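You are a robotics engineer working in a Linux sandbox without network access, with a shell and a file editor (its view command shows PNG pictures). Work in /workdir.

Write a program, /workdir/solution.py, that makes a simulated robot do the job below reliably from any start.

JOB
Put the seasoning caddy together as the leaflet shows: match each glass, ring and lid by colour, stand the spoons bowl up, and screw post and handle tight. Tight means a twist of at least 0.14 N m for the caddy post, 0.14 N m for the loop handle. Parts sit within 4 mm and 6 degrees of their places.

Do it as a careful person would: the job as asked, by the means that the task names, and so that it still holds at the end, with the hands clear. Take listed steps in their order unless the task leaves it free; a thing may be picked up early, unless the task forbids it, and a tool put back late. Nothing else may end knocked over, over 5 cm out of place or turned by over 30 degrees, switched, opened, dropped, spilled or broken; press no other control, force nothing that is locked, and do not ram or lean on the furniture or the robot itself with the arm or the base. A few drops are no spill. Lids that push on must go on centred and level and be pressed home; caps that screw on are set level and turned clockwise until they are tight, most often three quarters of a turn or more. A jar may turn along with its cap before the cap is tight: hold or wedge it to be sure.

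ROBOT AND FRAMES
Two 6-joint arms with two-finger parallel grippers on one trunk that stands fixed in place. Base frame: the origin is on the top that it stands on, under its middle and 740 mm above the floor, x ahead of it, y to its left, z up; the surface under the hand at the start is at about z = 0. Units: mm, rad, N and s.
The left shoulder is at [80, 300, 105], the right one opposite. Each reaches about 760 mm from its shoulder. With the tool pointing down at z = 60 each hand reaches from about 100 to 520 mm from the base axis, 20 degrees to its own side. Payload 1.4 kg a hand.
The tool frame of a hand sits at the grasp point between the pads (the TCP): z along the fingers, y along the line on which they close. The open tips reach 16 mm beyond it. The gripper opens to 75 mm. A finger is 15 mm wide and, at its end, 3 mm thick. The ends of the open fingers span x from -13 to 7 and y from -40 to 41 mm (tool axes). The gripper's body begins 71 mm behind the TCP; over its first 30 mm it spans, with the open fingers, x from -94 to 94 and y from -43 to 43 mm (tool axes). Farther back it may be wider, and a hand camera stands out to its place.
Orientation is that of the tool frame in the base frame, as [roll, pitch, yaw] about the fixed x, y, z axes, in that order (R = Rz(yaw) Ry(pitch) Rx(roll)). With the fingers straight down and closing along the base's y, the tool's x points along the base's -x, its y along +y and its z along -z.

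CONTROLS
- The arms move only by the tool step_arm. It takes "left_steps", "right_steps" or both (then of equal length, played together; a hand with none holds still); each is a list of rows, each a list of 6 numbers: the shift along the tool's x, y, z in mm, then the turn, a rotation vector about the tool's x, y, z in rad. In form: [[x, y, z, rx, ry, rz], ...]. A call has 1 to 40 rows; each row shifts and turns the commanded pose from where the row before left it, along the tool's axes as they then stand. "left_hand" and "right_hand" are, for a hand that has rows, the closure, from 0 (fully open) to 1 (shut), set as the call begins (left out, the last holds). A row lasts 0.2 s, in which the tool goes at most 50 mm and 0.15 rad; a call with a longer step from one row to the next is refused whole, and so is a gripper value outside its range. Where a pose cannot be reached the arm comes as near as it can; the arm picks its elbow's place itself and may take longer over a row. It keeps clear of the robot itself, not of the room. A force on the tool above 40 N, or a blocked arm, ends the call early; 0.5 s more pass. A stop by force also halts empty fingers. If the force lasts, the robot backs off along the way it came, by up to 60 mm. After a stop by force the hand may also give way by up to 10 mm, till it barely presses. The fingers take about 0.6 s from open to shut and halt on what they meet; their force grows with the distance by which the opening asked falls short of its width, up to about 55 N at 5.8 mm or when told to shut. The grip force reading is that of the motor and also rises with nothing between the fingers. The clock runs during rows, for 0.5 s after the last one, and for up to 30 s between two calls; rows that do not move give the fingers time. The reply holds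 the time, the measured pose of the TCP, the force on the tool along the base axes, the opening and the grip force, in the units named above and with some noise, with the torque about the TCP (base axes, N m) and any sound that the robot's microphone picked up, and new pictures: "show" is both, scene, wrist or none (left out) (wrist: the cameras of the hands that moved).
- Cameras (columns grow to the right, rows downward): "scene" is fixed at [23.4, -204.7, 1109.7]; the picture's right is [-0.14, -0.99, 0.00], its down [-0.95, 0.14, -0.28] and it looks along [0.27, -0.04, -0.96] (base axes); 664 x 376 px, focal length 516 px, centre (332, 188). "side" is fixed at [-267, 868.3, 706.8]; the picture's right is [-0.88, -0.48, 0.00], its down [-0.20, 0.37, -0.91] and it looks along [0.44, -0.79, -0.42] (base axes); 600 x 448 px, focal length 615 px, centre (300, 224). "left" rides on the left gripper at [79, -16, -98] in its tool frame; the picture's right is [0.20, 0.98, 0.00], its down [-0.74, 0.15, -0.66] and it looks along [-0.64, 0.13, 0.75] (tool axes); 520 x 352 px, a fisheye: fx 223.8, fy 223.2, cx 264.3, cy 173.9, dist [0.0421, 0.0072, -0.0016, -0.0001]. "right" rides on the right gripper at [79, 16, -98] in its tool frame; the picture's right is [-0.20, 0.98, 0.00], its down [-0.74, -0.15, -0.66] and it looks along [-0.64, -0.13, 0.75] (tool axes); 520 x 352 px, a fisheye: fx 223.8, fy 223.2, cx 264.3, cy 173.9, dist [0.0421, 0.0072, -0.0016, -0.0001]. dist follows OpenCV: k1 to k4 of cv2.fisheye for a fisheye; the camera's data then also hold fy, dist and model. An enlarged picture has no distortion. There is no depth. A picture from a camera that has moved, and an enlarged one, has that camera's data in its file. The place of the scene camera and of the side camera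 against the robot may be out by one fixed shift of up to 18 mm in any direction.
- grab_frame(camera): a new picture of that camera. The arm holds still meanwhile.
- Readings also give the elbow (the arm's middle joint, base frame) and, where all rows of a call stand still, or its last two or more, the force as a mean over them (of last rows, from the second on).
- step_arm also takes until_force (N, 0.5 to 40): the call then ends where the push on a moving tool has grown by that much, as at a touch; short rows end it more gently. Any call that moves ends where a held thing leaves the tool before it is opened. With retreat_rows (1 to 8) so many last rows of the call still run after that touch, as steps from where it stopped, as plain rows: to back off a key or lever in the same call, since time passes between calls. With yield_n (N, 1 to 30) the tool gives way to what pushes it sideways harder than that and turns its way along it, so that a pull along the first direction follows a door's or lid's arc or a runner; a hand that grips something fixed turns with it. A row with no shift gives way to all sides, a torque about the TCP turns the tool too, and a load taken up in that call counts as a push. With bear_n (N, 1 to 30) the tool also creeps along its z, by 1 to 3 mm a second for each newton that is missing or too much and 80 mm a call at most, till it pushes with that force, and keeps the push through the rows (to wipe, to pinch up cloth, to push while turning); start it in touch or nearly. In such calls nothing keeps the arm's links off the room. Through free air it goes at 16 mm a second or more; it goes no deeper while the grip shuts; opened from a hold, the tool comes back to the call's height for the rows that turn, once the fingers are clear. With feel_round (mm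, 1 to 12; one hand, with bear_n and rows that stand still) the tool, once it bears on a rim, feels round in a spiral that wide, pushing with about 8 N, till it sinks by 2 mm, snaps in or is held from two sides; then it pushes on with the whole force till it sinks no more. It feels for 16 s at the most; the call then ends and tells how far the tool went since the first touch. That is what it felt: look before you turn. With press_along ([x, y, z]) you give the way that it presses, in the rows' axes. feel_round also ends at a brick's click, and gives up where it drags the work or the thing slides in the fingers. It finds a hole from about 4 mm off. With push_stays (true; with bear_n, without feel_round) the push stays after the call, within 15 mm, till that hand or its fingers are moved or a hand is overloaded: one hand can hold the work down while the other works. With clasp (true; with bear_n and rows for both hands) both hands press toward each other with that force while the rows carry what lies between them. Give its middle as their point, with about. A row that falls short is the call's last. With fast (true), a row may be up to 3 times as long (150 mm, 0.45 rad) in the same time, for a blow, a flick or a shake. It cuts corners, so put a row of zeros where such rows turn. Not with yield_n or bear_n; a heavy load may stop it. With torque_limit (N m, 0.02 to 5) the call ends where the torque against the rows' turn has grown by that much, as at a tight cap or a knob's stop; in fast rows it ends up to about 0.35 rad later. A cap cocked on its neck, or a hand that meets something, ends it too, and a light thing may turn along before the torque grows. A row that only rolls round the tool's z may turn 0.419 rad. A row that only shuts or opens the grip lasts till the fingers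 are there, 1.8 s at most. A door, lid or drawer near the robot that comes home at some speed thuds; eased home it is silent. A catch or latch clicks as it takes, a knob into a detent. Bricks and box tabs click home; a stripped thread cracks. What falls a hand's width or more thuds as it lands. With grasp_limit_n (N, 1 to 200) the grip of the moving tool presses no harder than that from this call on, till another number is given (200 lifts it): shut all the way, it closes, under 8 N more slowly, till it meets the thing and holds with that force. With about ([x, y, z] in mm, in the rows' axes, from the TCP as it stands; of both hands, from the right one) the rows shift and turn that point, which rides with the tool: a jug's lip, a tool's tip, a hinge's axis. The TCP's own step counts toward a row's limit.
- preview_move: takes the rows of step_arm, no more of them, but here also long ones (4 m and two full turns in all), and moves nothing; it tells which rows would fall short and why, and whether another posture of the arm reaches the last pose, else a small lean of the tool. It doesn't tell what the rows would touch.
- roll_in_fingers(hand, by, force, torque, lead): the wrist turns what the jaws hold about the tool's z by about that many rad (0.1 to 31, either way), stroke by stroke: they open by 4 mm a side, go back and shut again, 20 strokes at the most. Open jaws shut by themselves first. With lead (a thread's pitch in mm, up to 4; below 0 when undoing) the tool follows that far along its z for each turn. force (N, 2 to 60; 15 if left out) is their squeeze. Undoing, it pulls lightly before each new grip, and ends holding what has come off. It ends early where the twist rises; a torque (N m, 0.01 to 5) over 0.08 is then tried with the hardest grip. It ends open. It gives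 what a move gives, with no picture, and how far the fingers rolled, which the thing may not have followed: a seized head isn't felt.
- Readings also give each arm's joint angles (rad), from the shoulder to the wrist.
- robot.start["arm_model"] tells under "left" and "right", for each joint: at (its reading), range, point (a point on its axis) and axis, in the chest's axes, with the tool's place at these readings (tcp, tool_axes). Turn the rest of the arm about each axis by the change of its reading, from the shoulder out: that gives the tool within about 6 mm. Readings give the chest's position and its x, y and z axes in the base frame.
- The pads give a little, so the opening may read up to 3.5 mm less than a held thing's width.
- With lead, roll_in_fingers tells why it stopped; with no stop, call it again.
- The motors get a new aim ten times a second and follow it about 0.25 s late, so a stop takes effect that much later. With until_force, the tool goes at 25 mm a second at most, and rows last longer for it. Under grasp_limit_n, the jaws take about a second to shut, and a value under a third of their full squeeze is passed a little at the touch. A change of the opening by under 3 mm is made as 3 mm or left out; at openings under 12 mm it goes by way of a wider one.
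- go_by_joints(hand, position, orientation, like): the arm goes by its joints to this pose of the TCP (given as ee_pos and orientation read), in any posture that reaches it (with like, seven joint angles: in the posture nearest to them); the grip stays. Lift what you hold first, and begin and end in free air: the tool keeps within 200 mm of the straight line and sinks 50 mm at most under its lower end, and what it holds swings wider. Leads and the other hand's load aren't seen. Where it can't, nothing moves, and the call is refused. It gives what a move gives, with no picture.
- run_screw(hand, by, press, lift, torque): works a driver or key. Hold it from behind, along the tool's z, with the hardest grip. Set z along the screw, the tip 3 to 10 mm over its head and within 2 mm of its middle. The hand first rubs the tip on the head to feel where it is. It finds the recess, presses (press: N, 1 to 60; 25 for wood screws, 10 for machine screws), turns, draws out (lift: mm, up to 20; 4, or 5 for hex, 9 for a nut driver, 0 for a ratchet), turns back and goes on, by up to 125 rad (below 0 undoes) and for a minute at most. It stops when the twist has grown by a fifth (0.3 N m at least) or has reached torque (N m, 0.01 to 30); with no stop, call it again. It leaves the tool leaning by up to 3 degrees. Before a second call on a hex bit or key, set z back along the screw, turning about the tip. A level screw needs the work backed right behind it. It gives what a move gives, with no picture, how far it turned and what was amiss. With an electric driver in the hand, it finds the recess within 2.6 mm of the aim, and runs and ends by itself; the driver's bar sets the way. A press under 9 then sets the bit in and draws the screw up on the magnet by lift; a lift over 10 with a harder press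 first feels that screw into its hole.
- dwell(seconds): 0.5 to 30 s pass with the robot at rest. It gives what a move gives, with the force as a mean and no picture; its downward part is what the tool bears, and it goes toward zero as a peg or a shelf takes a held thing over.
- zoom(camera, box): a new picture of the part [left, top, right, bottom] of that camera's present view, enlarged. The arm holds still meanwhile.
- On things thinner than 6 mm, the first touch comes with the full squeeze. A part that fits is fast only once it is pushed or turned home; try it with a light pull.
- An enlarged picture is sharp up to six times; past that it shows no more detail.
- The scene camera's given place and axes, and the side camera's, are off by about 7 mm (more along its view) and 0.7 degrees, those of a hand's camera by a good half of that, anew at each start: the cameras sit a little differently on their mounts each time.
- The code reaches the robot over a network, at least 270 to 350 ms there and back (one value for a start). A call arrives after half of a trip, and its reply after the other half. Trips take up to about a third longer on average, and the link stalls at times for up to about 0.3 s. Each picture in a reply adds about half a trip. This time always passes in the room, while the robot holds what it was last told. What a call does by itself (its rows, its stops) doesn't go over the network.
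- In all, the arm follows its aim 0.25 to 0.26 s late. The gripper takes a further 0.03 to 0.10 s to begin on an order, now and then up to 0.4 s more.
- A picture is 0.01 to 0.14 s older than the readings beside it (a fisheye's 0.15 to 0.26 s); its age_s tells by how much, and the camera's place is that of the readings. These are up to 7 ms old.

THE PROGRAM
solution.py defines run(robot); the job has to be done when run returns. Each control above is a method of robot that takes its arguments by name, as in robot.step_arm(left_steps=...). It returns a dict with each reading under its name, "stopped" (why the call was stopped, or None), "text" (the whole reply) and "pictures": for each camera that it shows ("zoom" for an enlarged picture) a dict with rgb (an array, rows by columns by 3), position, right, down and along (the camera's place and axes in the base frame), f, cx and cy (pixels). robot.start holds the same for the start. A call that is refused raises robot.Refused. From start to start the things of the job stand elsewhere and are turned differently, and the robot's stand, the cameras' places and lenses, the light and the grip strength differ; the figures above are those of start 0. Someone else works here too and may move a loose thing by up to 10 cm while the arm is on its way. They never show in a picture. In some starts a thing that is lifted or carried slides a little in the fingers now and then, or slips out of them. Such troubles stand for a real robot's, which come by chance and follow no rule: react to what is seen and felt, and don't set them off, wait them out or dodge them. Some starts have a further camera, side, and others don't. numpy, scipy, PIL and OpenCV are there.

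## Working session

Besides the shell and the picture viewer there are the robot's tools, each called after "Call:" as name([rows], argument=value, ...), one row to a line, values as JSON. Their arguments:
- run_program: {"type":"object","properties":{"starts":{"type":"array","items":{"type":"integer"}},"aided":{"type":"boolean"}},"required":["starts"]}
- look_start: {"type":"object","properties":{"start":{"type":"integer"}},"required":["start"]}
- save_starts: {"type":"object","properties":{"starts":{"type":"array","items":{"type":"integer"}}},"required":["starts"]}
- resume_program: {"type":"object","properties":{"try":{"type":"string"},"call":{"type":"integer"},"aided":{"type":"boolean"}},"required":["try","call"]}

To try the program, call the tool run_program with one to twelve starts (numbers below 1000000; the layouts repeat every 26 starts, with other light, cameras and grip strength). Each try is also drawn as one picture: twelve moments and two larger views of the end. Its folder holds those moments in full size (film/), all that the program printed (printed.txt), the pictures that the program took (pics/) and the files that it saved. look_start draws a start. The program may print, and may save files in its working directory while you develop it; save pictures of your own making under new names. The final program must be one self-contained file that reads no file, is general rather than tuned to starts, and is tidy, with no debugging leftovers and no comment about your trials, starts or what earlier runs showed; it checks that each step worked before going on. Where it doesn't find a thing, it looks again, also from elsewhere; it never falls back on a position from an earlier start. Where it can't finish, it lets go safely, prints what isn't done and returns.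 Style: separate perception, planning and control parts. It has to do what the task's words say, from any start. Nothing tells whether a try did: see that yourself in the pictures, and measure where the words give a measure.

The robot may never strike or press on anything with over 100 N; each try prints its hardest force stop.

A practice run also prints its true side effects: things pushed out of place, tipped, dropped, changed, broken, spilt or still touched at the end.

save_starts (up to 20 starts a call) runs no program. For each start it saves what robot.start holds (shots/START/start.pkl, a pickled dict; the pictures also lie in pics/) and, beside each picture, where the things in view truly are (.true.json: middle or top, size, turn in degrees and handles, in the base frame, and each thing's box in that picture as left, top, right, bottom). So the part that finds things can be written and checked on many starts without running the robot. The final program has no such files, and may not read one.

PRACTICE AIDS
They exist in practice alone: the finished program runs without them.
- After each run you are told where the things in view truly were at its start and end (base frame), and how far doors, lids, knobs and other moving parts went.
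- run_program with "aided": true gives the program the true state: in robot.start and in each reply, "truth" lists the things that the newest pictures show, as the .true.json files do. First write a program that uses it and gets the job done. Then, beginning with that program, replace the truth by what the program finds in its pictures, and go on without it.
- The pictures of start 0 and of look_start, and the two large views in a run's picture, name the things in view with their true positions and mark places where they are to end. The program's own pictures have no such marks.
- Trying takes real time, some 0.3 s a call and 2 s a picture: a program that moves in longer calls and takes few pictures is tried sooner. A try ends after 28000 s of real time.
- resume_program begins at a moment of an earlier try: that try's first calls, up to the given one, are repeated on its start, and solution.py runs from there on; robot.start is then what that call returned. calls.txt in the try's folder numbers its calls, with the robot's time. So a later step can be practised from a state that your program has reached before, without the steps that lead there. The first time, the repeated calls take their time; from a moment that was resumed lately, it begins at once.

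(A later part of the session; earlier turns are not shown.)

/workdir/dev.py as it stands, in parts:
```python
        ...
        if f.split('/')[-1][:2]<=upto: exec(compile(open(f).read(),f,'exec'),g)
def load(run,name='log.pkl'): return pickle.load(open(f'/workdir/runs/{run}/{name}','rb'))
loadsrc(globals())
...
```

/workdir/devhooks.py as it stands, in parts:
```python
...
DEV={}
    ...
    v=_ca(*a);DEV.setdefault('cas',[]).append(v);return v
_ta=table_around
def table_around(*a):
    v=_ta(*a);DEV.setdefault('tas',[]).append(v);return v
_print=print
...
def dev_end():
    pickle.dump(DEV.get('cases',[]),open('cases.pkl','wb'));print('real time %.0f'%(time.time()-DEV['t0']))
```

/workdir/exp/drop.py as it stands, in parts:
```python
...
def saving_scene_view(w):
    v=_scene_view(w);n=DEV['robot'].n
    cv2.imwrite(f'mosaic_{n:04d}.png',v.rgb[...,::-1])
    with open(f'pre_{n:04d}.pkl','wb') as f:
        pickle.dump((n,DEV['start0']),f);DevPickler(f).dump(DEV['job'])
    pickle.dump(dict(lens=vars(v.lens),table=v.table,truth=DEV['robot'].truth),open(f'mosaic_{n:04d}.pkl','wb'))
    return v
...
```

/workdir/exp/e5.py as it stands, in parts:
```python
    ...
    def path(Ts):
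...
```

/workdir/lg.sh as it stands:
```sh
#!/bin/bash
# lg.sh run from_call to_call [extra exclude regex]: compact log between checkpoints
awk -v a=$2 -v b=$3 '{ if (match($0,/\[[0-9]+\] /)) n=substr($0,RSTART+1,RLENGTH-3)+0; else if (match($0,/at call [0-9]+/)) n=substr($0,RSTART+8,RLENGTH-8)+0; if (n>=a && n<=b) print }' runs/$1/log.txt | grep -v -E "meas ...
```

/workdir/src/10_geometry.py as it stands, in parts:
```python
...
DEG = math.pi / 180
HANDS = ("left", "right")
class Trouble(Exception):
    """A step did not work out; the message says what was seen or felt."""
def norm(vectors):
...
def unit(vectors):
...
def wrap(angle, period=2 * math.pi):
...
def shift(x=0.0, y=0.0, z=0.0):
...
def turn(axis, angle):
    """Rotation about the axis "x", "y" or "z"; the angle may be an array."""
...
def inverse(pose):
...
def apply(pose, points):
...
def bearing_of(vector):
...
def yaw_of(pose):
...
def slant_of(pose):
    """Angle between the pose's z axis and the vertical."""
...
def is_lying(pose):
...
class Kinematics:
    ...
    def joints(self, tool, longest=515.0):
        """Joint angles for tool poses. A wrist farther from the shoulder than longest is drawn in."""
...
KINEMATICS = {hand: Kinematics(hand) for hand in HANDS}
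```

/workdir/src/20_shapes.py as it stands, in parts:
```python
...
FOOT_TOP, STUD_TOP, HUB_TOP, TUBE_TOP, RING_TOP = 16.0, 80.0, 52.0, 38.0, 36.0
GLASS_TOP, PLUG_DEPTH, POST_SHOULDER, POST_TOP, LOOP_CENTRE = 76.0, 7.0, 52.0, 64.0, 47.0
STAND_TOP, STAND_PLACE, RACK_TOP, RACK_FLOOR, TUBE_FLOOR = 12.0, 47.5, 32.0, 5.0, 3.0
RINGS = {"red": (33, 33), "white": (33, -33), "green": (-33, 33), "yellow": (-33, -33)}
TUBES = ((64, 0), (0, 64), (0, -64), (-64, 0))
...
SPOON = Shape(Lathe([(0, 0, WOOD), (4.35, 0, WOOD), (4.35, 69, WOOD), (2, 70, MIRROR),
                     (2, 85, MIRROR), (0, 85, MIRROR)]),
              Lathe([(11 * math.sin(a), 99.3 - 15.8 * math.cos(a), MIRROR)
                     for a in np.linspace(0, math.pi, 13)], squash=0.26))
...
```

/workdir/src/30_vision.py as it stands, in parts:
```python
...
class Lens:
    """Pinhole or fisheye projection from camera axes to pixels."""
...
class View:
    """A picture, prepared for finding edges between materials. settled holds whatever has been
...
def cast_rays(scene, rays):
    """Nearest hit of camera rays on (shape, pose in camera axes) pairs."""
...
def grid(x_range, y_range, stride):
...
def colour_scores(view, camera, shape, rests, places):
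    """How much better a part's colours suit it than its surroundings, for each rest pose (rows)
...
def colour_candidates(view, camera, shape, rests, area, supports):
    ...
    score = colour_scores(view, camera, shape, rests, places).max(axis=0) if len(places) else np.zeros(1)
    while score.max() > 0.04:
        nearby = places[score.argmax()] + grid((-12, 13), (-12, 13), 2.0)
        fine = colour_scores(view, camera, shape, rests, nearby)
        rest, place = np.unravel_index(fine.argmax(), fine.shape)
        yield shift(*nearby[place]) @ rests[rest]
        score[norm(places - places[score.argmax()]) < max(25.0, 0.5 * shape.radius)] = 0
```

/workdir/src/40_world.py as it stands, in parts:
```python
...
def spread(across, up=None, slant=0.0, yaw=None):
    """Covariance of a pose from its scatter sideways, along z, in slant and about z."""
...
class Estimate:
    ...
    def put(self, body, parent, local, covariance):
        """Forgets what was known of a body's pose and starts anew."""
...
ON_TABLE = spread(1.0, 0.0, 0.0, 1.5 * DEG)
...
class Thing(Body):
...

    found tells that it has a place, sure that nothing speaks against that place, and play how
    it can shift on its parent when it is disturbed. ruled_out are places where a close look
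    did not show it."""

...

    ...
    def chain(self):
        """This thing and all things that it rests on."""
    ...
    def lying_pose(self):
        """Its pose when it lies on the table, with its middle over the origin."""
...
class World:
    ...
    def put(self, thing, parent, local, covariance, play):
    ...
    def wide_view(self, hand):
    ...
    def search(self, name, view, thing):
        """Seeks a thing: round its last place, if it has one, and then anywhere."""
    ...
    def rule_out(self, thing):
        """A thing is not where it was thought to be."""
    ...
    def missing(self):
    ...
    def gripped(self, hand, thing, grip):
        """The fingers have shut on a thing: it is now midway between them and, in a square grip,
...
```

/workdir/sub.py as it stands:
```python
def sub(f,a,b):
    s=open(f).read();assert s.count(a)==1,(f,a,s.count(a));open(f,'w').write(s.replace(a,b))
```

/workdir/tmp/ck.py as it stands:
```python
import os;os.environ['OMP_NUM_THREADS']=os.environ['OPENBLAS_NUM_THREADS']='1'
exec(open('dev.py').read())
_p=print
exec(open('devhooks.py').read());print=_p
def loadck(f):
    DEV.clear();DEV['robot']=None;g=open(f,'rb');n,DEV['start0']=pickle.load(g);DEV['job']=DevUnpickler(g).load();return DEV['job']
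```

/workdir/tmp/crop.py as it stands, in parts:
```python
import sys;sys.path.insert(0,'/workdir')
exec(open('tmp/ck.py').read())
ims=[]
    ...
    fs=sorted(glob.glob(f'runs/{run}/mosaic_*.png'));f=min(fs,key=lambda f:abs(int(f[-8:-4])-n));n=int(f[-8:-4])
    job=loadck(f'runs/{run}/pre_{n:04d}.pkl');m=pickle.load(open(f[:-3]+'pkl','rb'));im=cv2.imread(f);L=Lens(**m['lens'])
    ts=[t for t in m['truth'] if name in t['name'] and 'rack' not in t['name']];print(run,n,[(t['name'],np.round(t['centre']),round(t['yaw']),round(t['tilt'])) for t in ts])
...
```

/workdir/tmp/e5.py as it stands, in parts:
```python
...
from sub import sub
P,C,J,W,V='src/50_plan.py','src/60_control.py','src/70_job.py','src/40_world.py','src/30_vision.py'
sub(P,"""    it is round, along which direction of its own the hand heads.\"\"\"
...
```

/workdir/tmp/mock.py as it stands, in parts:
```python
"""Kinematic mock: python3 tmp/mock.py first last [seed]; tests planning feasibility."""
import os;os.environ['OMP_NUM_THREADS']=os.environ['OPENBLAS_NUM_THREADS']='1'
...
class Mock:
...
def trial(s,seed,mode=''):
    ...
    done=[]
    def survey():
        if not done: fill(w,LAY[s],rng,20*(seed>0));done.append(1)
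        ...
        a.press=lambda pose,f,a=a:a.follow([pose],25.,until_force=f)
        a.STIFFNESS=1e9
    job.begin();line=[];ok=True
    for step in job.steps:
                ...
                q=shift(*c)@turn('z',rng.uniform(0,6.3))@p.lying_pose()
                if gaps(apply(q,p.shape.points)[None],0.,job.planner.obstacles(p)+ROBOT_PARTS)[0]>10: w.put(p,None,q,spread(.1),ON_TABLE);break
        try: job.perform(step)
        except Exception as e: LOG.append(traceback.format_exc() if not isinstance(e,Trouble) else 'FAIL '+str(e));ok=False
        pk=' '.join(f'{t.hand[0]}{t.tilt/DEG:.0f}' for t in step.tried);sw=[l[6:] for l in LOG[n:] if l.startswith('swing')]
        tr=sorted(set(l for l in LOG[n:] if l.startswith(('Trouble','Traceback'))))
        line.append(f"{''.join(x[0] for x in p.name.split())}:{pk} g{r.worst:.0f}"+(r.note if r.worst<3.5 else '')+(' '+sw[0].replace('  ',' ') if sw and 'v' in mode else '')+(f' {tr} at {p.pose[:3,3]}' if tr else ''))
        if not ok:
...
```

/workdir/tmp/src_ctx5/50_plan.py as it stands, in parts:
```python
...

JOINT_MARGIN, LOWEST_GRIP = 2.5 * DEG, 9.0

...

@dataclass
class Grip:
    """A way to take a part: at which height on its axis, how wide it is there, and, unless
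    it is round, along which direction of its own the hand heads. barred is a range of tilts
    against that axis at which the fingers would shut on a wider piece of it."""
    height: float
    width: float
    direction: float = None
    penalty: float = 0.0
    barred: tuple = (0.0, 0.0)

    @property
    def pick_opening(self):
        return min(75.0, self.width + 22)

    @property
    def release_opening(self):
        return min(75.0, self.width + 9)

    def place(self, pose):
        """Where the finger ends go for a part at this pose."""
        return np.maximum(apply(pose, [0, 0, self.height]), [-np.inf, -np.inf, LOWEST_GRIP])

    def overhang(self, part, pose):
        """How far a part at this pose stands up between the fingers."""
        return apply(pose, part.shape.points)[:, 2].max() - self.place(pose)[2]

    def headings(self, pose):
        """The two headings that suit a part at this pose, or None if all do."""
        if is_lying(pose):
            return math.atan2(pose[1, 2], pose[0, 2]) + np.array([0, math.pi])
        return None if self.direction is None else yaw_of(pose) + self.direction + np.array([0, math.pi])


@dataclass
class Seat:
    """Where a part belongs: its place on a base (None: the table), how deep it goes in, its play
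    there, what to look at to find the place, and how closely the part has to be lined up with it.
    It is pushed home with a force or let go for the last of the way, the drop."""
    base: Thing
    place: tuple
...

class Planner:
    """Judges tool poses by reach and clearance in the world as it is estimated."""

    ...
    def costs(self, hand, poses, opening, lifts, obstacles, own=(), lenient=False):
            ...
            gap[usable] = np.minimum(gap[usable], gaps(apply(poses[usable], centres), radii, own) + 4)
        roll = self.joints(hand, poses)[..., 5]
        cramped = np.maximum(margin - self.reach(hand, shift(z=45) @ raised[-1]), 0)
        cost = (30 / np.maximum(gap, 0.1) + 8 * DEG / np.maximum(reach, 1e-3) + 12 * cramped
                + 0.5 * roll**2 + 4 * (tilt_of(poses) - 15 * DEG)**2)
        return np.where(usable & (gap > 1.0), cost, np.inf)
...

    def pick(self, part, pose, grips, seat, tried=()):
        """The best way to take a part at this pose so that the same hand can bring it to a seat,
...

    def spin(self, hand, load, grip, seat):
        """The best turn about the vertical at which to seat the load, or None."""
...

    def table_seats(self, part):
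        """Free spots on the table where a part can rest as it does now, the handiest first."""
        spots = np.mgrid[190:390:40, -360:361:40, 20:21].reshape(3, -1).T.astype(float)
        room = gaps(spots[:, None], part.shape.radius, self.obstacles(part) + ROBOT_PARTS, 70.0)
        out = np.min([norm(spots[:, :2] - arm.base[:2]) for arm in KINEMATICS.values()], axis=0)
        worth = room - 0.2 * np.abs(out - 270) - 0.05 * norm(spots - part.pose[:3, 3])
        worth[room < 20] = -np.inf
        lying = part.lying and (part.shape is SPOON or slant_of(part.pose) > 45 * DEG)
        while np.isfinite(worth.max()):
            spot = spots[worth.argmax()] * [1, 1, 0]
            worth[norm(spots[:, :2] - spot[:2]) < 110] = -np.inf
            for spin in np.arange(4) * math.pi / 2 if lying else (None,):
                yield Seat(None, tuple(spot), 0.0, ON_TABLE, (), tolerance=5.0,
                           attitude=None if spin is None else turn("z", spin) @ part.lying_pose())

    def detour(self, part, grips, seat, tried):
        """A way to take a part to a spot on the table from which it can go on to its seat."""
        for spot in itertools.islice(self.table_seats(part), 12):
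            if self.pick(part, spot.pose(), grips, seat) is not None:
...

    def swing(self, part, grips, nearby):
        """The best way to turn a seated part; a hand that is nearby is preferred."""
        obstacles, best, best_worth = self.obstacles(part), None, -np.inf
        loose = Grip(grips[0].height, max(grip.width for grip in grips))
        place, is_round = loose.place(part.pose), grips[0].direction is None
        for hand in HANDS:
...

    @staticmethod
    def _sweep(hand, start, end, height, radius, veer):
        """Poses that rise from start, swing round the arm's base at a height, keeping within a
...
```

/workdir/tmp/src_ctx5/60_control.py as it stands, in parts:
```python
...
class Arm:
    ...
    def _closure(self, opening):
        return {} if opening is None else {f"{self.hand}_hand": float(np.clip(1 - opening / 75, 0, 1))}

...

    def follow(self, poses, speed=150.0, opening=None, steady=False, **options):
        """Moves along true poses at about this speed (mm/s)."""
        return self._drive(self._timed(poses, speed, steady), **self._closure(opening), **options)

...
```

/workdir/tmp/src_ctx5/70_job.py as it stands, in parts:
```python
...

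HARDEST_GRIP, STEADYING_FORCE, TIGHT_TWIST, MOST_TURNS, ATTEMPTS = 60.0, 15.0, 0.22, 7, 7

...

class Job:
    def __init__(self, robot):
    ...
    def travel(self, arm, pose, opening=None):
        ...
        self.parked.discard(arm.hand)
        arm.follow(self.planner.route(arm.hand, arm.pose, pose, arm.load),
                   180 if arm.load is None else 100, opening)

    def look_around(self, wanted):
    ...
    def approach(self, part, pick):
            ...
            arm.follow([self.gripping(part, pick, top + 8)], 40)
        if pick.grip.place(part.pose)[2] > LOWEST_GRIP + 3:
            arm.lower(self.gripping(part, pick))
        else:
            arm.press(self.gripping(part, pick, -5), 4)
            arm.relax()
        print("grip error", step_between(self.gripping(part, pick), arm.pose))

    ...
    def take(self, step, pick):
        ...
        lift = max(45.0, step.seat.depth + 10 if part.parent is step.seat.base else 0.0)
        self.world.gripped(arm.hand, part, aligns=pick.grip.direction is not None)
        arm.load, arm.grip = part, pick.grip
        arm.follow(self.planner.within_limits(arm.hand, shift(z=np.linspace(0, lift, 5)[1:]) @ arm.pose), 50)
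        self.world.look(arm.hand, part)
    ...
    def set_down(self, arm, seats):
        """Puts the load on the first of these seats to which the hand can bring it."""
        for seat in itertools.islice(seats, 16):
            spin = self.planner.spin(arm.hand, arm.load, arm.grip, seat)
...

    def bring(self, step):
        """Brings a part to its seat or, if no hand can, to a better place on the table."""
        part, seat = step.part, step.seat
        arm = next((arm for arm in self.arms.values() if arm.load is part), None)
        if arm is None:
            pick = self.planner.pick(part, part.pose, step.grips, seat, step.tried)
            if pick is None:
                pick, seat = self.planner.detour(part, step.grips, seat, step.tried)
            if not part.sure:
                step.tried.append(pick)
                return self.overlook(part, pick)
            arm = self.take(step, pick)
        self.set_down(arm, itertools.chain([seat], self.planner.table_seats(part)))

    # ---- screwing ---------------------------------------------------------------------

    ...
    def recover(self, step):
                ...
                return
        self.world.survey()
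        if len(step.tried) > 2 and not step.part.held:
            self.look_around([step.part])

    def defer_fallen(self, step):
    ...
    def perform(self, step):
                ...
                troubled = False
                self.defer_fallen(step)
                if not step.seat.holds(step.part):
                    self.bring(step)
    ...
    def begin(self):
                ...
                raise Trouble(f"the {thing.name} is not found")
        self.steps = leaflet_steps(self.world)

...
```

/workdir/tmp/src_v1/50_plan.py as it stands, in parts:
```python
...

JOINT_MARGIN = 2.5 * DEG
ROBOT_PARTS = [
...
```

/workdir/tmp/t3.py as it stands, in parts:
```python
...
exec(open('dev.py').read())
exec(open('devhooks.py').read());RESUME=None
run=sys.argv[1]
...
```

```bash
cd /workdir && cat > tmp/edit1.py <<'EOF'
from sub import sub
P='src/50_plan.py';J='src/70_job.py'
sub(P,'JOINT_MARGIN, LOWEST_GRIP = 2.5 * DEG, 9.0','JOINT_MARGIN = 2.5 * DEG')
s=open(P).read()
a=s.index('@dataclass\nclass Grip:');b=s.index('@dataclass\nclass Seat:')
s=s[:a]+'''@dataclass
class Grip:
    """A way to take a part: at which of its points, how wide it is there, and, unless it is
    round, along which direction of its own the hand heads. Only in a square grip does the
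    part's axis lie along the pads. lift keeps the fingertips off the table, and barred is a range
    of tilts against the axis at which the fingers would shut on a wider piece of the part."""
    point: tuple
    width: float
    along: tuple = None
    penalty: float = 0.0
    square: bool = True
    lift: float = 0.0
    barred: tuple = (0.0, 0.0)

    @property
    def pick_opening(self):
        return min(75.0, self.width + 22)

    @property
    def release_opening(self):
        return min(75.0, self.width + 9)

    def place(self, pose):
        """Where the finger ends go for a part at this pose."""
        return apply(pose, self.point) + [0, 0, self.lift]

    def overhang(self, part, pose):
        """How far a part at this pose stands up between the fingers."""
        return apply(pose, part.shape.points)[:, 2].max() - self.place(pose)[2]

    def headings(self, pose):
        """The two headings that suit a part at this pose, or None if all do."""
        if self.along is None:
            return None
        return bearing_of(pose[:3, :3] @ self.along) + np.array([0, math.pi])


'''+s[b:]
a=s.index('@dataclass\nclass Swing:');b=s.index('class Planner:')
s=s[:b]+'''@dataclass
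class Step:
    """One part to fit: where it goes, how hard it is gripped, and how, standing or lying.
    tried holds the picks so far, and offers counts the tries at the seat since the last pick."""
    part: Thing
    seat: Seat
    squeeze: float
    standing: list
    lying: list = None
    tried: list = field(default_factory=list)
    offers: int = 0
    done: bool = False

    def grips(self, pose):
        return self.lying if self.lying and is_lying(pose) else self.standing


OWN_X, OWN_Y, OWN_Z = np.eye(3)
POST_GRIPS = (
    [Grip((0, 0, 32), 22), Grip((0, 0, 44), 22, penalty=3.0)],
    [Grip((0, 0, height), 22, OWN_Z, abs(height - 32) / 5) for height in (32, 42, 22, 12)]
    + [Grip((0, 0, 32), POST_TOP, OWN_X, 3.0, square=False)])
HANDLE_GRIPS = (
    [Grip((0, 0, 41), 58, OWN_Y), Grip((0, 0, 41), 9, OWN_X, 1.0)],
    [Grip((0, 0, LOOP_CENTRE), 58, OWN_Z, lift=1.5)]
    + [Grip(apply(shift(z=LOOP_CENTRE) @ wire, 24.4 * OWN_Z), 9.5, wire[:3, 0], square=False, lift=1.5)
       for wire in turn("y", np.arange(-2, 3) * 45 * DEG)])
SPOON_GRIPS = (
    [Grip((0, 0, 65), 8.7, turn("z", askew * DEG)[:3, 0], (askew / 25)**2)
     for askew in (0, -18, 18, -34, 34)],
    [Grip((0, 0, height), 8.7, OWN_Z, (52 - height) / 8, lift=4.7, barred=(-20 * DEG, 52 * DEG))
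     for height in (52, 36, 20)])


def leaflet_steps(world):
    """The steps in the leaflet's order. Of like parts, those go first that have to go farthest
    from the arm beside them, so that the hand need not reach over the others."""
    foot, frame, post = world.foot, world.frame, world.post
    caddy = (frame, foot)

    def nearness(part, place):
        base = KINEMATICS["right" if part.pose[1, 3] < 0 else "left"].base[:2]
        return -norm(foot.pose[:2, 3] + frame.pose[:2, :2] @ place - base)

    def in_turn(parts):
        return sorted(RINGS, key=lambda colour: nearness(parts[colour], RINGS[colour]))

    seat = Seat(foot, (0, 0, FOOT_TOP), STUD_TOP - FOOT_TOP, spread(0.2, 0, 0, 2 * DEG), (foot,),
                attitude=turn("z", yaw_of(frame.pose)))
    yield Step(frame, seat, 45, [Grip((0, 0, 43.5), 27)])

    seat = Seat(foot, (0, 0, FOOT_TOP + HUB_TOP), 12, spread(0.2, 0.6, 0.3 * DEG, 0), caddy,
                threaded=True)
    yield Step(post, seat, 45, *POST_GRIPS)

    for colour in in_turn(world.glasses):
        seat = Seat(frame, (*RINGS[colour], 0), RING_TOP, spread(0.6, 0), caddy, tolerance=1.2)
        yield Step(world.glasses[colour], seat, 35, [Grip((0, 0, 58), 54)])

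    for colour in in_turn(world.lids):
        glass = world.glasses[colour]
        seat = Seat(glass, (0, 0, GLASS_TOP - PLUG_DEPTH), PLUG_DEPTH, spread(0.3, 0.6, 0.6 * DEG, 0),
                    (*caddy, glass), push=10)
        yield Step(world.lids[colour], seat, 30, [Grip((0, 0, 22), 19)])

    seat = Seat(post, (0, 0, POST_SHOULDER), 12, spread(0.2, 0.6, 0.6 * DEG, 3 * DEG), (*caddy, post),
                threaded=True)
    yield Step(world.handle, seat, 45, *HANDLE_GRIPS)

    for spoon, tube in zip(sorted(world.spoons, key=lambda spoon: -norm(spoon.pose[:2, 3])),
                           sorted(TUBES, key=lambda tube: nearness(world.rack, tube))):
        seat = Seat(frame, (*tube, TUBE_FLOOR), TUBE_TOP - TUBE_FLOOR,
                    spread(0.4, 0.4, 1.2 * DEG, 8 * DEG), (*world.lids.values(), *caddy), drop=20)
        yield Step(spoon, seat, 25, *SPOON_GRIPS)


'''+s[b:]
a=s.index('    def pick(self');b=s.index('    def spin(self')
s=s[:a]+'''    def pick(self, step, pose, seat, tried=(), lenient=False):
        """The best way to take a part at this pose so that the same hand can bring it to a seat,
        or None. Ways that were tried before are shunned."""
        part, goal, best = step.part, seat.pose(), None
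        obstacles, own = self.obstacles(part), [] if is_lying(pose) else [(part.shape, pose)]
        righting = slant_of(pose) - slant_of(goal)
        grips = [grip for grip in step.grips(pose) if grip.square or abs(righting) < 30 * DEG]
        for hand, grip in itertools.product(HANDS, grips):
            source, target = grip.place(pose), grip.place(goal)
            headings, ends = grip.headings(pose), self.headings(hand, target)
            headings = self.headings(hand, source) if headings is None else headings
            lifts = np.linspace(0, min(grip.overhang(part, pose) + 12, 40), 3)
            taking = self.stances(hand, source, headings, grip.pick_opening, lifts, obstacles, own, lenient)
            if not np.isfinite(taking).any():
                continue
            placing = self.stances(hand, target, ends, grip.release_opening, seat.lifts(), obstacles)
            for row, index in np.argwhere(np.isfinite(taking)):
                heading, tilt = headings[index], self.TILTS[row]
                leaning = math.cos(heading - bearing_of(pose[:3, 2]))
                later = row + round(leaning * righting / self.TILT_STEP)
                if not 0 <= later < len(self.TILTS) or (
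                        grip.barred[0] < tilt + leaning * slant_of(pose) < grip.barred[1]):
                    continue
                spins = ends - heading - yaw_of(goal) + yaw_of(pose)
                cost = taking[row, index] + (placing[later] + seat.spin_cost(spins)).min() + grip.penalty
                cost += sum(5 * math.exp(-(wrap(heading - old.heading)**2 + (tilt - old.tilt)**2) / 0.2)
                            for old in tried if old.hand == hand)
                if cost < (np.inf if best is None else best.cost):
                    best = Pick(hand, grip, heading, tilt, cost)
        return best

    def plan(self, step):
        """How to take a part, and where to bring it: to its seat or, if no hand can, to a spot on
        the table from which it can go on."""
        for lenient in (False, True):
            for seat in itertools.chain([step.seat], self.table_seats(step.part)):
                pick = self.pick(step, step.part.pose, seat, step.tried, lenient)
                if pick and (seat is step.seat or self.pick(step, seat.pose(), step.seat)):
                    return pick, seat
        raise Trouble(f"no hand can bring the {step.part.name} to its place")

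'''+s[b:]
a=s.index('    def table_seats(self');b=s.index('    def swing(self')
s=s[:a]+'''    def table_seats(self, part):
        """Some free spots on the table, the handiest first, each with the ways in which a part
        can rest there."""
        spots = grid((190, 390), (-360, 361), 40.0) + [0, 0, 20]
        room = gaps(spots[:, None], part.shape.radius, self.obstacles(part) + ROBOT_PARTS, 70.0)
        out = np.min([norm(spots[:, :2] - arm.base[:2]) for arm in KINEMATICS.values()], axis=0)
        worth = room - 0.2 * np.abs(out - 270) - 0.05 * norm(spots - part.pose[:3, 3])
        worth[room < 20] = -np.inf
        attitudes = [] if part.shape is SPOON else [None]
        if part.lying and is_lying(part.pose):
            attitudes += list(turn("z", np.arange(4) * math.pi / 2) @ part.lying_pose())
        for _ in range(6):
            spot = spots[worth.argmax()] * [1, 1, 0]
            for rest in attitudes if np.isfinite(worth.max()) else ():
                yield Seat(None, tuple(spot), 0.0, ON_TABLE, (), tolerance=5.0, attitude=rest)
            worth[norm(spots[:, :2] - spot[:2]) < 110] = -np.inf

'''+s[b:]
open(P,'w').write(s)
sub(P,'''        loose = Grip(grips[0].height, max(grip.width for grip in grips))
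        place, is_round = loose.place(part.pose), grips[0].direction is None''','''        loose = Grip(grips[0].point, max(grip.width for grip in grips))
        place, is_round = loose.place(part.pose), grips[0].along is None''')
sub(P,'''    @staticmethod
    def parking(hand):''','''    def outlooks(self, part):
        """Hands and clear tool poses from which the camera has a part in full view, each from
        another side."""
        obstacles, tilts, options = self.obstacles(part), np.arange(-30, 61, 15)[:, None] * DEG, []
        for hand, distance in itertools.product(HANDS, (110, 150, 200)):
            poses = attitude(self.headings(hand, part.middle)[None, 1::2], tilts)
            poses = (shift(*part.middle) @ poses @ shift(z=-distance)).reshape(-1, 4, 4)
            costs = self.costs(hand, poses, 75.0, (0,), self.obstacles()) + distance / 25
            options += [(cost, hand, pose) for cost, pose in zip(costs, poses) if np.isfinite(cost)]
        sights, last = [], None
        while options:
            index = np.argmin([cost + 4 * (hand != last) for cost, hand, _ in options])
            _, hand, pose = options.pop(index)
            camera = pose @ self.world.cameras[hand].local
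            sight = unit(part.middle - camera[:3, 3])
            if any(sight @ other > math.cos(35 * DEG) for other in sights):
                continue
            rays = apply(inverse(camera) @ part.pose, part.shape.points)
            depth = cast_rays([(shape, inverse(camera) @ place) for shape, place in obstacles], rays)[0]
            if np.mean(depth < 0.98) < 0.25:
                sights.append(sight)
                last = hand
                yield hand, pose

    @staticmethod
    def parking(hand):''')

s=open(J).read()
a=s.index('@dataclass\nclass Step:');b=s.index('class Job:')
s=s[:a]+s[b:]
open(J,'w').write(s)
sub(J,'60.0, 15.0, 0.22, 7, 7','60.0, 15.0, 0.22, 7, 12')
sub(J,'''    @staticmethod
    def doubt(thing):''','''    def examine(self, part):
        """Takes close looks at a part from different sides; tells whether it is there."""
        world, sightings = self.world, 0
        for hand, pose in itertools.islice(self.planner.outlooks(part), 4):
            self.travel(self.arms[hand], pose, 75.0)
            sightings += bool(world.look(hand, *part.chain()[::-1])[-1]
                              or part.parent is None and world.search(hand, world.wide_view(hand), part))
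            if sightings == 2:
                break
        return sightings > 0

    def locate(self, part):
        """Makes sure where a part is that has gone astray."""
        if not self.examine(part):
            self.world.rule_out(part)
            for arm in self.arms.values():
                self.park(arm)
            self.world.survey()
            self.look_around([part])
            if not (part.sure and self.examine(part)):
                self.doubt(part)

    @staticmethod
    def doubt(thing):''')
sub(J,'''        if pick.grip.place(part.pose)[2] > LOWEST_GRIP + 3:
            arm.lower(self.gripping(part, pick))
        else:
            arm.press(self.gripping(part, pick, -5), 4)
            arm.relax()
''','''        arm.lower(self.gripping(part, pick, -3.0 * is_lying(part.pose)))
        if is_lying(part.pose):
            arm.bear_down(self.gripping(part, pick, -3.0), 3.0)
''')
sub(J,'''        self.world.gripped(arm.hand, part, aligns=pick.grip.direction is not None)
        arm.load, arm.grip = part, pick.grip
''','''        self.world.gripped(arm.hand, part, pick.grip)
        arm.load, arm.grip, arm.bearing, step.offers = part, pick.grip, 0.0, 0
''')
sub(J,'for seat in itertools.islice(seats, 16):','for seat in seats:')
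s=open(J).read()
a=s.index('    def bring(self');b=s.index('    # ---- screwing')
s=s[:a]+'''    def bring(self, step):
        """Brings a part to its seat or to a better place on the table. That is also where it goes
        to be gripped anew if it does not get into its seat."""
        part, seat = step.part, step.seat
        arm = next((arm for arm in self.arms.values() if arm.load is part), None)
        if arm is None:
            pick, seat = self.planner.plan(step)
            arm = self.take(step, pick)
        step.offers += 1
        first = [seat] if step.offers < 3 else []
        self.set_down(arm, itertools.chain(first, self.planner.table_seats(part), [step.seat]))

'''+s[b:]
open(J,'w').write(s)
sub(J,'''        self.world.survey()
        if len(step.tried) > 2 and not step.part.held:
            self.look_around([step.part])
''','''        astray = not step.part.sure
        self.world.survey()
        if astray and (step.part.lying or not step.part.sure):
            self.locate(step.part)
''')
sub(J,'''                self.defer_fallen(step)
                if not step.seat.holds''','''                if not step.part.sure:
                    self.locate(step.part)
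                self.defer_fallen(step)
                if not step.seat.holds''')
sub(J,'self.steps = leaflet_steps(self.world)','self.steps = list(leaflet_steps(self.world))')
sub('devhooks.py','''_ta=table_around
def table_around(*a):''','''_ta=background_agreement
def background_agreement(*a):''')
sub('tmp/mock.py','def survey():','def survey(name="scene"):')
sub('tmp/mock.py',"a.STIFFNESS=1e9","a.STIFFNESS=1e9\n    w.search=lambda *a:True;w.wide_view=lambda h:None")
sub('tmp/mock.py',"w.put(p,None,q,spread(.1),ON_TABLE);break","w.put(p,None,q,spread(.1),ON_TABLE);p.sure=False;break")
sub('lg.sh',r"s/Grip\(height=([0-9.]+), width=([0-9.]+).*\)\)/G\1,\2/",r"s/Grip\(point=([^w]*), width=([0-9.]+).*\)\)/G\1,\2/")
EOF
python3 -c "
import sys;sys.path.insert(0,'/workdir');exec(open('tmp/edit1.py').read())" && time python3 tmp/mock.py "[0,3]" "[0]" f
```

```text
0 0 OK t1119 rf:r25 g9 | p:l-15 g-1(line_up ring frame [ 5 12 14] h-85) | gg:r15 g14 | rg:r10 g15 | yg:r20 g14 | wg:r30 g12 | yl:r15 g12 | gl:r15 g11 | rl:r20 g11 | wl:r15 g12 | lh:l45 r25 g3(approach stand [ 3 41 -8] h-28) | s4:r40 g3(release red lid [ 4 11  5] h80) | s4:r30 g-2(travel loop handle [ 5 39 10] h74) | s4:r30 g4 | s4:r-25 g-9(line_up own) | rev g36
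3 0 OK t1072 rf:l20 g9 | p:l-20 g10 | gg:l30 g14 | rg:r35 g14 | wg:r20 g13 | yg:l25 g10 | gl:l35 g4 | rl:r25 g6 | wl:r20 g8 | yl:l15 g9 | lh:r-35 g4 | s4:r40 g3(release red lid [ 4 11  5] h90) | s4:r40 g-3(travel loop handle [ 5 39 10] h87) | s4:r25 g3(release loop handle [-84  25 -62] h55) | s4:r40 g5 | rev g16
real	1m21.165s
user	1m17.222s
sys	0m0.871s
```

```bash
cd /workdir && cat > tmp/m1.py <<'EOF'
import sys
src=open('tmp/mock.py').read().split("if __name__")[0];exec(src)
_insp=Job.inspect
def insp(job,arm,seat,part):
    if part.name in WATCH: LOG.append(f'  tool {arm.pose[:3,3]} h{heading_of(arm.pose)/DEG:.0f} t{tilt_of(arm.pose)/DEG:.0f} q{(job.planner.joints(arm.hand,arm.pose)/DEG).round()} gap {job.planner.clearance(arm.hand,arm.pose[None],arm.opening,job.planner.obstacles(part))}')
    return _insp(job,arm,seat,part)
Job.inspect=insp
WATCH=sys.argv[4].split(',')
job=trial(int(sys.argv[1]),int(sys.argv[2]),sys.argv[3])
on=False
for l in LOG:
    if l.startswith('pick'): on=any(w in l for w in WATCH)
    if l.startswith('swing'): on=False
    if on and not l.startswith(('offset','width','grip err')): _print(l[:230])
EOF
python3 tmp/m1.py 0 0 f "post,spoon 4"
```

```text
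0 0 OK t1119 rf:r25 g9 | p:l-15 g-1(line_up ring frame [ 5 12 14] h-85) | gg:r15 g14 | rg:r10 g15 | yg:r20 g14 | wg:r30 g12 | yl:r15 g12 | gl:r15 g11 | rl:r20 g11 | wl:r15 g12 | lh:l45 r25 g3(approach stand [ 3 41 -8] h-28) | s4:r40 g3(release red lid [ 4 11  5] h80) | s4:r30 g-2(travel loop handle [ 5 39 10] h74) | s4:r30 g4 | s4:r-25 g-9(line_up own) | rev g36
pick post left Grip(point=(0, 0, 12), width=22, along=array([0., 0., 1.]), penalty=4.0, square=True, lift=0.0, barred=(0.0, 0.0)) 18 -15 21.0
  tool [ 304.17 -177.73  120.33] h-85 t75 q[ 55.  20. 113. -26.  61.  -9.] gap [31.38]
  tool [ 304.17 -177.73  101.33] h-85 t75 q[ 55.  23. 115. -30.  61.  -9.] gap [13.86]
  tool [ 304.18 -177.73   89.33] h-85 t75 q[ 55.  24. 116. -33.  61.  -9.] gap [6.93]
pressed to 5.0
  tool [ 304.17 -177.73  166.33] h-85 t75 q[ 55.  16. 107. -16.  61.  -9.] gap [40.]
pick spoon 4 right Grip(point=(0, 0, 52), width=8.7, along=array([0., 0., 1.]), penalty=0.0, square=True, lift=4.7, barred=(-0.3490658503988659, 0.9075712110370514)) -101 -25 17.5
  tool [ 210.43 -180.76  136.4 ] h-15 t65 q[ 82. -22. 133.  83. 154. 105.] gap [36.04]
  tool [ 228.42 -181.39  117.4 ] h-15 t65 q[ 75. -25. 138.  66. 155.  90.] gap [6.18]
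  tool [ 228.42 -181.39   94.4 ] h-15 t65 q[ 75. -23. 143.  60. 155.  90.] gap [6.17]
pressed to 17.0
  tool [ 228.42 -181.38  177.53] h-15 t65 q[ 75. -25. 125.  80. 155.  90.] gap [32.44]
```

```bash
cd /workdir && cat > tmp/edit2.py <<'EOF'
from sub import sub
P='src/50_plan.py';J='src/70_job.py'
s=open(P).read()
a=s.index('    def plan(self');b=s.index('    def spin(self')
s=s[:a]+'''    def plan(self, step):
        """How to take a part, and where to bring it: to its seat or, if that is too awkward, to a
        spot on the table from which it can go on."""
        part, best, least = step.part, None, np.inf
        for lenient in (False, True):
            for seat in itertools.chain([step.seat], self.table_seats(part)):
                pick = self.pick(step, part.pose, seat, step.tried, lenient)
                cost = np.inf if pick is None else pick.cost
                if seat is not step.seat and cost < least:
                    onward = self.pick(step, seat.pose(), step.seat)
                    cost += np.inf if onward is None else onward.cost - 3
                if cost < least:
                    best, least = (pick, seat), cost
                if least < (15 if is_lying(part.pose) else 60):
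                    break
            if best:
                return best
        raise Trouble(f"no hand can bring the {part.name} to its place")

'''+s[b:]
open(P,'w').write(s)
sub(P,'''        roll = self.joints(hand, poses)[..., 5]
''','''        roll, tilt = self.joints(hand, poses)[..., 5], tilt_of(poses)
''')
sub(P,'''+ 0.5 * roll**2 + 4 * (tilt_of(poses) - 15 * DEG)**2)''','''+ 0.5 * roll**2 + 4 * (tilt - 15 * DEG)**2 + 40 * np.maximum(tilt - 50 * DEG, 0)**2)''')
sub(J,'''        astray = not step.part.sure
        self.world.survey()
        if astray and (step.part.lying or not step.part.sure):
            self.locate(step.part)
''','''        astray = not step.part.sure
        self.world.survey()
        if astray and step.part.lying:
            self.locate(step.part)
''')
sub('tmp/mock.py',"        a.STIFFNESS=1e9","        a.STIFFNESS=1e9;a.FRICTION_BAND=a.FRICTION_BAND*0")
sub('tmp/mock.py',"f'{t.hand[0]}{t.tilt/DEG:.0f}'","f'{t.hand[0]}{t.tilt/DEG:.0f}'+(f'/{t.grip.point[2]:.0f}w{t.grip.width:.0f}c{t.cost:.0f}' if p.lying and 'f' in mode else '')")
sub('tmp/mock.py',"        line.append(f\"{''.join","        if 'f' not in mode or p.lying: line.append(f\"{''.join")
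EOF
python3 -c "
import sys;sys.path.insert(0,'/workdir');exec(open('tmp/edit2.py').read())" && (python3 tmp/mock.py "range(0,7)" "[1]" f > tmp/o1.txt & python3 tmp/mock.py "range(7,13)" "[1]" f > tmp/o2.txt; wait; cat tmp/o1.txt tmp/o2.txt | cut -c1-520)
```

```text
Still running in the background as job /tmp/bash_jobs.1000/e5e588c0e717 (pid 6641).
```

```bash
cd /workdir && cat tmp/o1.txt tmp/o2.txt | cut -c1-520
```

```text
0 1 OK t1068 p:r45/32w22c11 g8 | lh:l-35/47w58c13 g4 | s4:r35/65w9c9 g4 | s4:r30/65w9c8 g4 | s4:r20/65w9c8 g4 | s4:r-35/52w9c17 g4 | rev g35
1 1 OK t1150 p:l35/32w22c13 g5 | lh:l10/47w58c5 l-35/47w58c12 g4 | s4:r30/65w9c8 g4 | s4:r30/65w9c8 g4 | s4:r20/65w9c8 g4 | s4:r10/52w9c5 r-30/52w9c18 g6 | rev g38
2 1 OK t1078 p:l45/42w22c14 g8 | lh:l10/64w10c5 l-35/47w58c12 g4 | s4:r40/65w9c10 g4 | s4:r25/65w9c9 g4 | s4:r25/65w9c9 g5 | s4:r40/52w9c17 g5 | rev g7
3 1 OK t1111 p:r45/32w22c11 g8 | lh:l30/47w10c6 r-35/47w58c12 g4 | s4:r40/65w9c10 g3(release red lid [ 4 11  5] h85) | s4:r35/65w9c9 g1(travel loop handle [ 5 39 10] h82) | s4:r30/65w9c8 g5 | s4:r40/52w9c17 g5 | rev g13
7 1 OK t1130 p:l45/32w22c12 g8 | lh:l10/64w10c6 l-35/47w58c12 g4 | s4:r40/65w9c9 g3(release yellow lid [  4 -11   5] h5) | s4:r30/65w9c8 g4 | s4:r25/65w9c8 g2(travel loop handle [ 5 39 14] h59) | s4:r-35/52w9c16 g4 | rev g40
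8 1 OK t1099 p:l-35/32w22c12 g5 | lh:l-35/47w58c13 g4 | s4:r25/65w9c9 g5 | s4:r30/65w9c8 g4 | s4:r25/65w9c8 g4 | s4:r45/52w9c18 g4 | rev g29
9 1 OK t1117 p:l35/32w22c14 g10 | lh:l10/47w10c5 l-35/47w58c12 g4 | s4:r30/65w9c9 g4 | s4:r30/65w9c8 g4 | s4:r20/65w9c8 g4 | s4:r45/52w9c19 g5 | rev g34
10 1 OK t1132 p:l35/32w22c15 g10 | lh:r-35/47w58c13 g4 | s4:r35/65w9c9 g4 | s4:r30/65w9c9 g4 | s4:r20/65w9c8 g-2(travel loop handle [-6 38 14] h78) | s4:r10/52w9c5 r-30/52w9c17 g6 | rev g40
```

```bash
cd /workdir && kill -- -$(cat /tmp/bash_jobs.1000/e5e588c0e717/pid); cat > tmp/edit3.py <<'EOF'
from sub import sub
C='src/60_control.py';J='src/70_job.py'
sub(J,'''        arm.follow(self.planner.route(arm.hand, arm.pose, pose, arm.load),
                   180 if arm.load is None else 100, opening)
''','''        arm.follow(self.planner.route(arm.hand, arm.pose, pose, arm.load), 180 if arm.load is None else 100)
        if opening is not None and abs(opening - arm.opening) > 3:
            arm.open(opening)
''')
sub(C,'''    def follow(self, poses, speed=150.0, opening=None, steady=False, **options):
        """Moves along true poses at about this speed (mm/s)."""
        return self._drive(self._timed(poses, speed, steady), **self._closure(opening), **options)''','''    def follow(self, poses, speed=150.0, steady=False, **options):
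        """Moves along true poses at about this speed (mm/s)."""
        return self._drive(self._timed(poses, speed, steady), **options)''')
sub(C,'''        return {} if opening is None else {f"{self.hand}_hand": float(np.clip(1 - opening / 75, 0, 1))}''','''        return {f"{self.hand}_hand": float(np.clip(1 - opening / 75, 0, 1))}''')
EOF
python3 -c "
import sys;sys.path.insert(0,'/workdir');exec(open('tmp/edit3.py').read())"; (for s in 0 1 2; do python3 tmp/t3.py 010_start$s; done > tmp/o1.txt 2>&1 & for s in 3 5 8; do python3 tmp/t3.py 010_start$s; done > tmp/o2.txt 2>&1; wait); cat tmp/o1.txt tmp/o2.txt | sed -E 's/ +/ /g' | cut -c1-1100
```

```text
foot: ok q 0.83 c [0.97] a [0.93] | ring frame: ok q 0.87 c [0.83] a [0.74] | spoon rack: ok q 0.94 c [0.93] a [0.9] | stand: ok q 0.82 c [0.73] a [0.92] | leaflet: ok q 0.85 c [0.88] a [0.77] | red lid: ok q 1.00 c [0.93] a [0.94] | white lid: ok q 1.00 c [0.93] a [0.95] | green lid: ok q 1.00 c [0.98] a [0.95] | yellow lid: ok q 1.00 c [0.92] a [0.92] | red glass: ok q 0.82 c [0.48] a [0.61] | white glass: ok q 0.86 c [0.74] a [0.66] | green glass: ok q 0.75 0.76 c [0.64 0.64] a [0.68 0.68] | yellow glass: ok q 0.66 0.67 0.66 0.59 c [0.38 0.38 0.38 0.39] a [0.7 0.7 0.69 0.71] | real time 11 | 
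foot: ok q 0.86 c [0.94] a [0.94] | ring frame: ok q 0.86 c [0.81] a [0.74] | spoon rack: ok q 0.84 c [0.84] a [0.94] | stand: ok q 0.90 c [0.71] a [0.92] | leaflet: ok q 0.87 c [0.88] a [0.64] | red lid: ok q 1.00 c [0.92] a [0.94] | white lid: ok q 1.00 c [0.93] a [0.95] | green lid: ok q 1.00 c [0.87] a [0.89] | yellow lid: ok q 1.00 c [0.91] a [0.94] | red glass: ok q 0.70 0.71 0.69 0.69 c [0.34 0.34 0.34 0.34] a [0.7 0.71 0.71 0.7 ] | white glass: ok q 0.74 c [0.62] a [0.76] | green glass: ok q 0.80 c [0.52] a [0.94] | yellow glass: ok q 0.42 0.41 0.45 0.41 c [0.32 0.32 0.32 0.32] a [0.67 0.67 0.66 0.67] | real time 13 | 
foot: ok q 0.87 c [0.98] a [0.94] | ring frame: ok q 0.87 c [0.82] a [0.74] | spoon rack: ok q 0.96 c [0.94] a [0.89] | stand: ok q 0.96 c [0.62] a [0.93] | leaflet: ok q 0.79 c [0.89] a [0.71] | red lid: ok q 1.00 c [0.94] a [0.92] | white lid: ok q 1.00 c [0.93] a [0.95] | green lid: ok q 1.00 c [0.98] a [0.95] | yellow lid: ok q 0.93 c [0.77] a [0.85] | red glass: ok q 0.83 c [0.49] a [0.63] | white glass: ok q 0.80 c [0.82] a [0.64] | green glass: ok q 0.75 0.18 0.24 0.26 c [0.67 0.62 0.75 0.68] a [0.66 0. 0. 0. ] | yellow glass: ok q 0.56 0.55 0.57 0.13 c [0.37 0.37 0.37 0.14] a [0.68 0.67 0.68 0.08] | real time 11 | 
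foot: ok q 0.86 c [0.96] a [0.94] | ring frame: ok q 0.91 c [0.77] a [0.75] | spoon rack: ok q 0.88 c [0.89] a [0.9] | stand: ok q 0.74 c [0.65] a [0.91] | leaflet: ok q 0.80 0.29 0.80 0.09 c [0.86 0.77 0.86 0.69] a [0.57 0.27 0.57 0.13] | red lid: ok q 1.00 c [0.9] a [0.93] | white lid: ok q 1.00 c [0.92] a [0.94] | green lid: ok q 0.69 0.69 0.69 0.50 c [0.69 0.69 0.69 0.26] a [0.63 0.63 0.63 0.92] | yellow lid: ok q 1.00 c [0.9] a [0.94] | red glass: ok q 0.84 0.79 0.81 0.36 c [0.43 0.43 0.43 0.11] a [0.62 0.63 0.62 0.65] | white glass: ok q 0.80 c [0.77] a [0.67] | green glass: ok q 0.63 0.60 0.60 0.64 c [0.55 0.55 0.55 0.55] a [0.68 0.68 0.69 0.68] | yellow glass: ok q 0.80 0.23 0.80 0.15 c [0.41 0.11 0.41 0.13] a [0.63 0.01 0.62 0. ] | real time 12 | 
foot: ok q 0.79 c [0.95] a [0.92] | ring frame: ok q 0.89 c [0.71] a [0.77] | spoon rack: ok q 0.92 c [0.81] a [0.91] | stand: ok q 0.95 c [0.64] a [0.9] | leaflet: ok q 0.99 c [0.88] a [0.77] | red lid: ok q 1.00 c [0.9] a [0.95] | white lid: ok q 1.00 c [0.91] a [0.95] | green lid: ok q 1.00 c [0.95] a [0.95] | yellow lid: ok q 1.00 c [0.81] a [0.91] | red glass: ok q 0.55 0.49 0.36 0.57 c [0.34 0.33 0.21 0.33] a [0.63 0.6 0.6 0.61] | white glass: ok q 0.68 0.19 0.68 0.23 c [0.57 0.57 0.57 0.32] a [0.71 0.19 0.71 0.52] | green glass: ok q 0.64 0.62 0.60 0.64 c [0.5 0.49 0.49 0.49] a [0.71 0.71 0.7 0.71] | yellow glass: ok q 0.73 0.28 0.73 0.73 c [0.33 0.19 0.33 0.33] a [0.61 0.67 0.61 0.61] | real time 13 | 
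foot: ok q 0.83 c [0.98] a [0.94] | ring frame: ok q 0.90 c [0.81] a [0.72] | spoon rack: ok q 0.94 c [0.92] a [0.89] | stand: ok q 0.93 c [0.73] a [0.91] | leaflet: ok q 0.75 0.11 0.31 0.14 c [0.86 0.78 0.54 0.28] a [0.69 0.23 0.48 0.55] | red lid: ok q 1.00 c [0.92] a [0.94] | white lid: ok q 1.00 c [0.91] a [0.95] | green lid: ok q 1.00 c [0.98] a [0.95] | yellow lid: ok q 1.00 c [0.87] a [0.93] | red glass: ok q 0.82 0.82 0.82 0.80 c [0.46 0.46 0.46 0.46] a [0.58 0.58 0.57 0.58] | white glass: ok q 0.87 c [0.7] a [0.64] | green glass: ok q 0.69 0.70 0.68 0.69 c [0.57 0.57 0.57 0.57] a [0.72 0.73 0.73 0.72] | yellow glass: ok q 0.52 0.13 0.53 0.53 c [0.39 0.16 0.39 0.39] a [0.66 0.07 0.66 0.66] | real time 12 | 
```

```bash
cd /workdir && cat > tmp/edit4.py <<'EOF'
from sub import sub
V='src/30_vision.py'
sub(V,'''    while score.max() > 0.04:
        nearby = places[score.argmax()] + grid((-12, 13), (-12, 13), 2.0)
        fine = colour_scores(view, camera, shape, rests, nearby)
        rest, place = np.unravel_index(fine.argmax(), fine.shape)
        yield shift(*nearby[place]) @ rests[rest]
        score[norm(places - places[score.argmax()]) < max(25.0, 0.5 * shape.radius)] = 0
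''','''    given = []
    while score.max() > 0.04:
        nearby = places[score.argmax()] + grid((-12, 13), (-12, 13), 2.0)
        fine = colour_scores(view, camera, shape, rests, nearby)
        rest, index = np.unravel_index(fine.argmax(), fine.shape)
        score[norm(places - places[score.argmax()]) < max(25.0, 0.5 * shape.radius)] = 0
        if all(norm(nearby[index] - other) > 12 for other in given):
            given.append(nearby[index])
            yield shift(*nearby[index]) @ rests[rest]
''')
EOF
python3 -c "
import sys;sys.path.insert(0,'/workdir');exec(open('tmp/edit4.py').read())"; ls runs/022*/mosaic*.png | tr '\n' ' '; cat > tmp/t5.py <<'EOF'
exec(open('tmp/ck.py').read())
def print(*a):
    s=' '.join(str(x) for x in a)
    if 'measure' in s and (': ok' in s or ': hid' in s): return
    import re
    _p('   ',re.sub(r' d \[.*m\d+','',re.sub(' +',' ',s)))
for spec in sys.argv[1:]:
    run,ns=spec.split(':')
    for n in ns.split(','):
        n=int(n);d=f'/workdir/runs/{run}/';job=loadck(d+f'pre_{n:04d}.pkl');m=pickle.load(open(d+f'mosaic_{n:04d}.pkl','rb'));w=job.world
        DEV['robot']=type('R',(),dict(n=n,truth=m['truth']))()
        for t in w.things: t.__dict__.setdefault('ruled_out',[])
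        w.scene_view=lambda:View(cv2.imread(d+f'mosaic_{n:04d}.png')[...,::-1].copy(),Lens(**m['lens']),m['table'])
        _p(run,n,'missing',[(t.name,t.parent and t.parent.name) for t in w.missing()]);os.chdir('/workdir/tmp');t0=time.time();w.survey();os.chdir('/workdir');_p('    time %.0f'%(time.time()-t0))
EOF

```

```text
runs/022_start0/mosaic_0009.png runs/022_start0/mosaic_0053.png runs/022_start0/mosaic_0194.png runs/022_start0/mosaic_0239.png runs/022_start0/mosaic_0260.png runs/022_start0/mosaic_0270.png runs/022_start0/mosaic_0280.png runs/022_start0/mosaic_0285.png runs/022_start0/mosaic_0290.png runs/022_start0/mosaic_0312.png runs/022_start0/mosaic_0327.png runs/022_start0/mosaic_0455.png runs/022_start0/mosaic_0466.png runs/022_start0/mosaic_0477.png runs/022_start0/mosaic_0488.png runs/022_start0/mosaic_0499.png runs/022_start0/mosaic_0510.png runs/022_start12/mosaic_0009.png runs/022_start12/mosaic_0015.png runs/022_start12/mosaic_0028.png runs/022_start12/mosaic_0077.png runs/022_start12/mosaic_0082.png runs/022_start12/mosaic_0087.png runs/022_start12/mosaic_0092.png runs/022_start12/mosaic_0097.png runs/022_start12/mosaic_0102.png runs/022_start12/mosaic_0146.png runs/022_start12/mosaic_0182.png runs/022_start12/mosaic_0204.png runs/022_start12/mosaic_0285.png runs/022_start12/mosaic_0307.png runs/022_start12/mosaic_0353.png runs/022_start12/mosaic_0364.png runs/022_start12/mosaic_0374.png runs/022_start12/mosaic_0385.png runs/022_start3/mosaic_0009.png runs/022_start3/mosaic_0049.png runs/022_start3/mosaic_0054.png runs/022_start3/mosaic_0059.png runs/022_start3/mosaic_0064.png runs/022_start3/mosaic_0069.png runs/022_start3/mosaic_0074.png runs/022_start3/mosaic_0118.png runs/022_start3/mosaic_0187.png runs/022_start3/mosaic_0192.png runs/022_start3/mosaic_0197.png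 runs/022_start3/mosaic_0202.png runs/022_start3/mosaic_0207.png runs/022_start3/mosaic_0212.png runs/022_start3/mosaic_0233.png runs/022_start3/mosaic_0254.png runs/022_start3/mosaic_0259.png runs/022_start3/mosaic_0264.png runs/022_start3/mosaic_0269.png runs/022_start3/mosaic_0274.png runs/022_start3/mosaic_0279.png runs/022_start3/mosaic_0284.png runs/022_start3/mosaic_0289.png runs/022_start3/mosaic_0294.png runs/022_start3/mosaic_0299.png runs/022_start3/mosaic_0304.png runs/022_start5/mosaic_0009.png runs/022_start5/mosaic_0054.png runs/022_start5/mosaic_0194.png runs/022_start5/mosaic_0218.png runs/022_start5/mosaic_0263.png runs/022_start5/mosaic_0308.png runs/022_start5/mosaic_0356.png 
```

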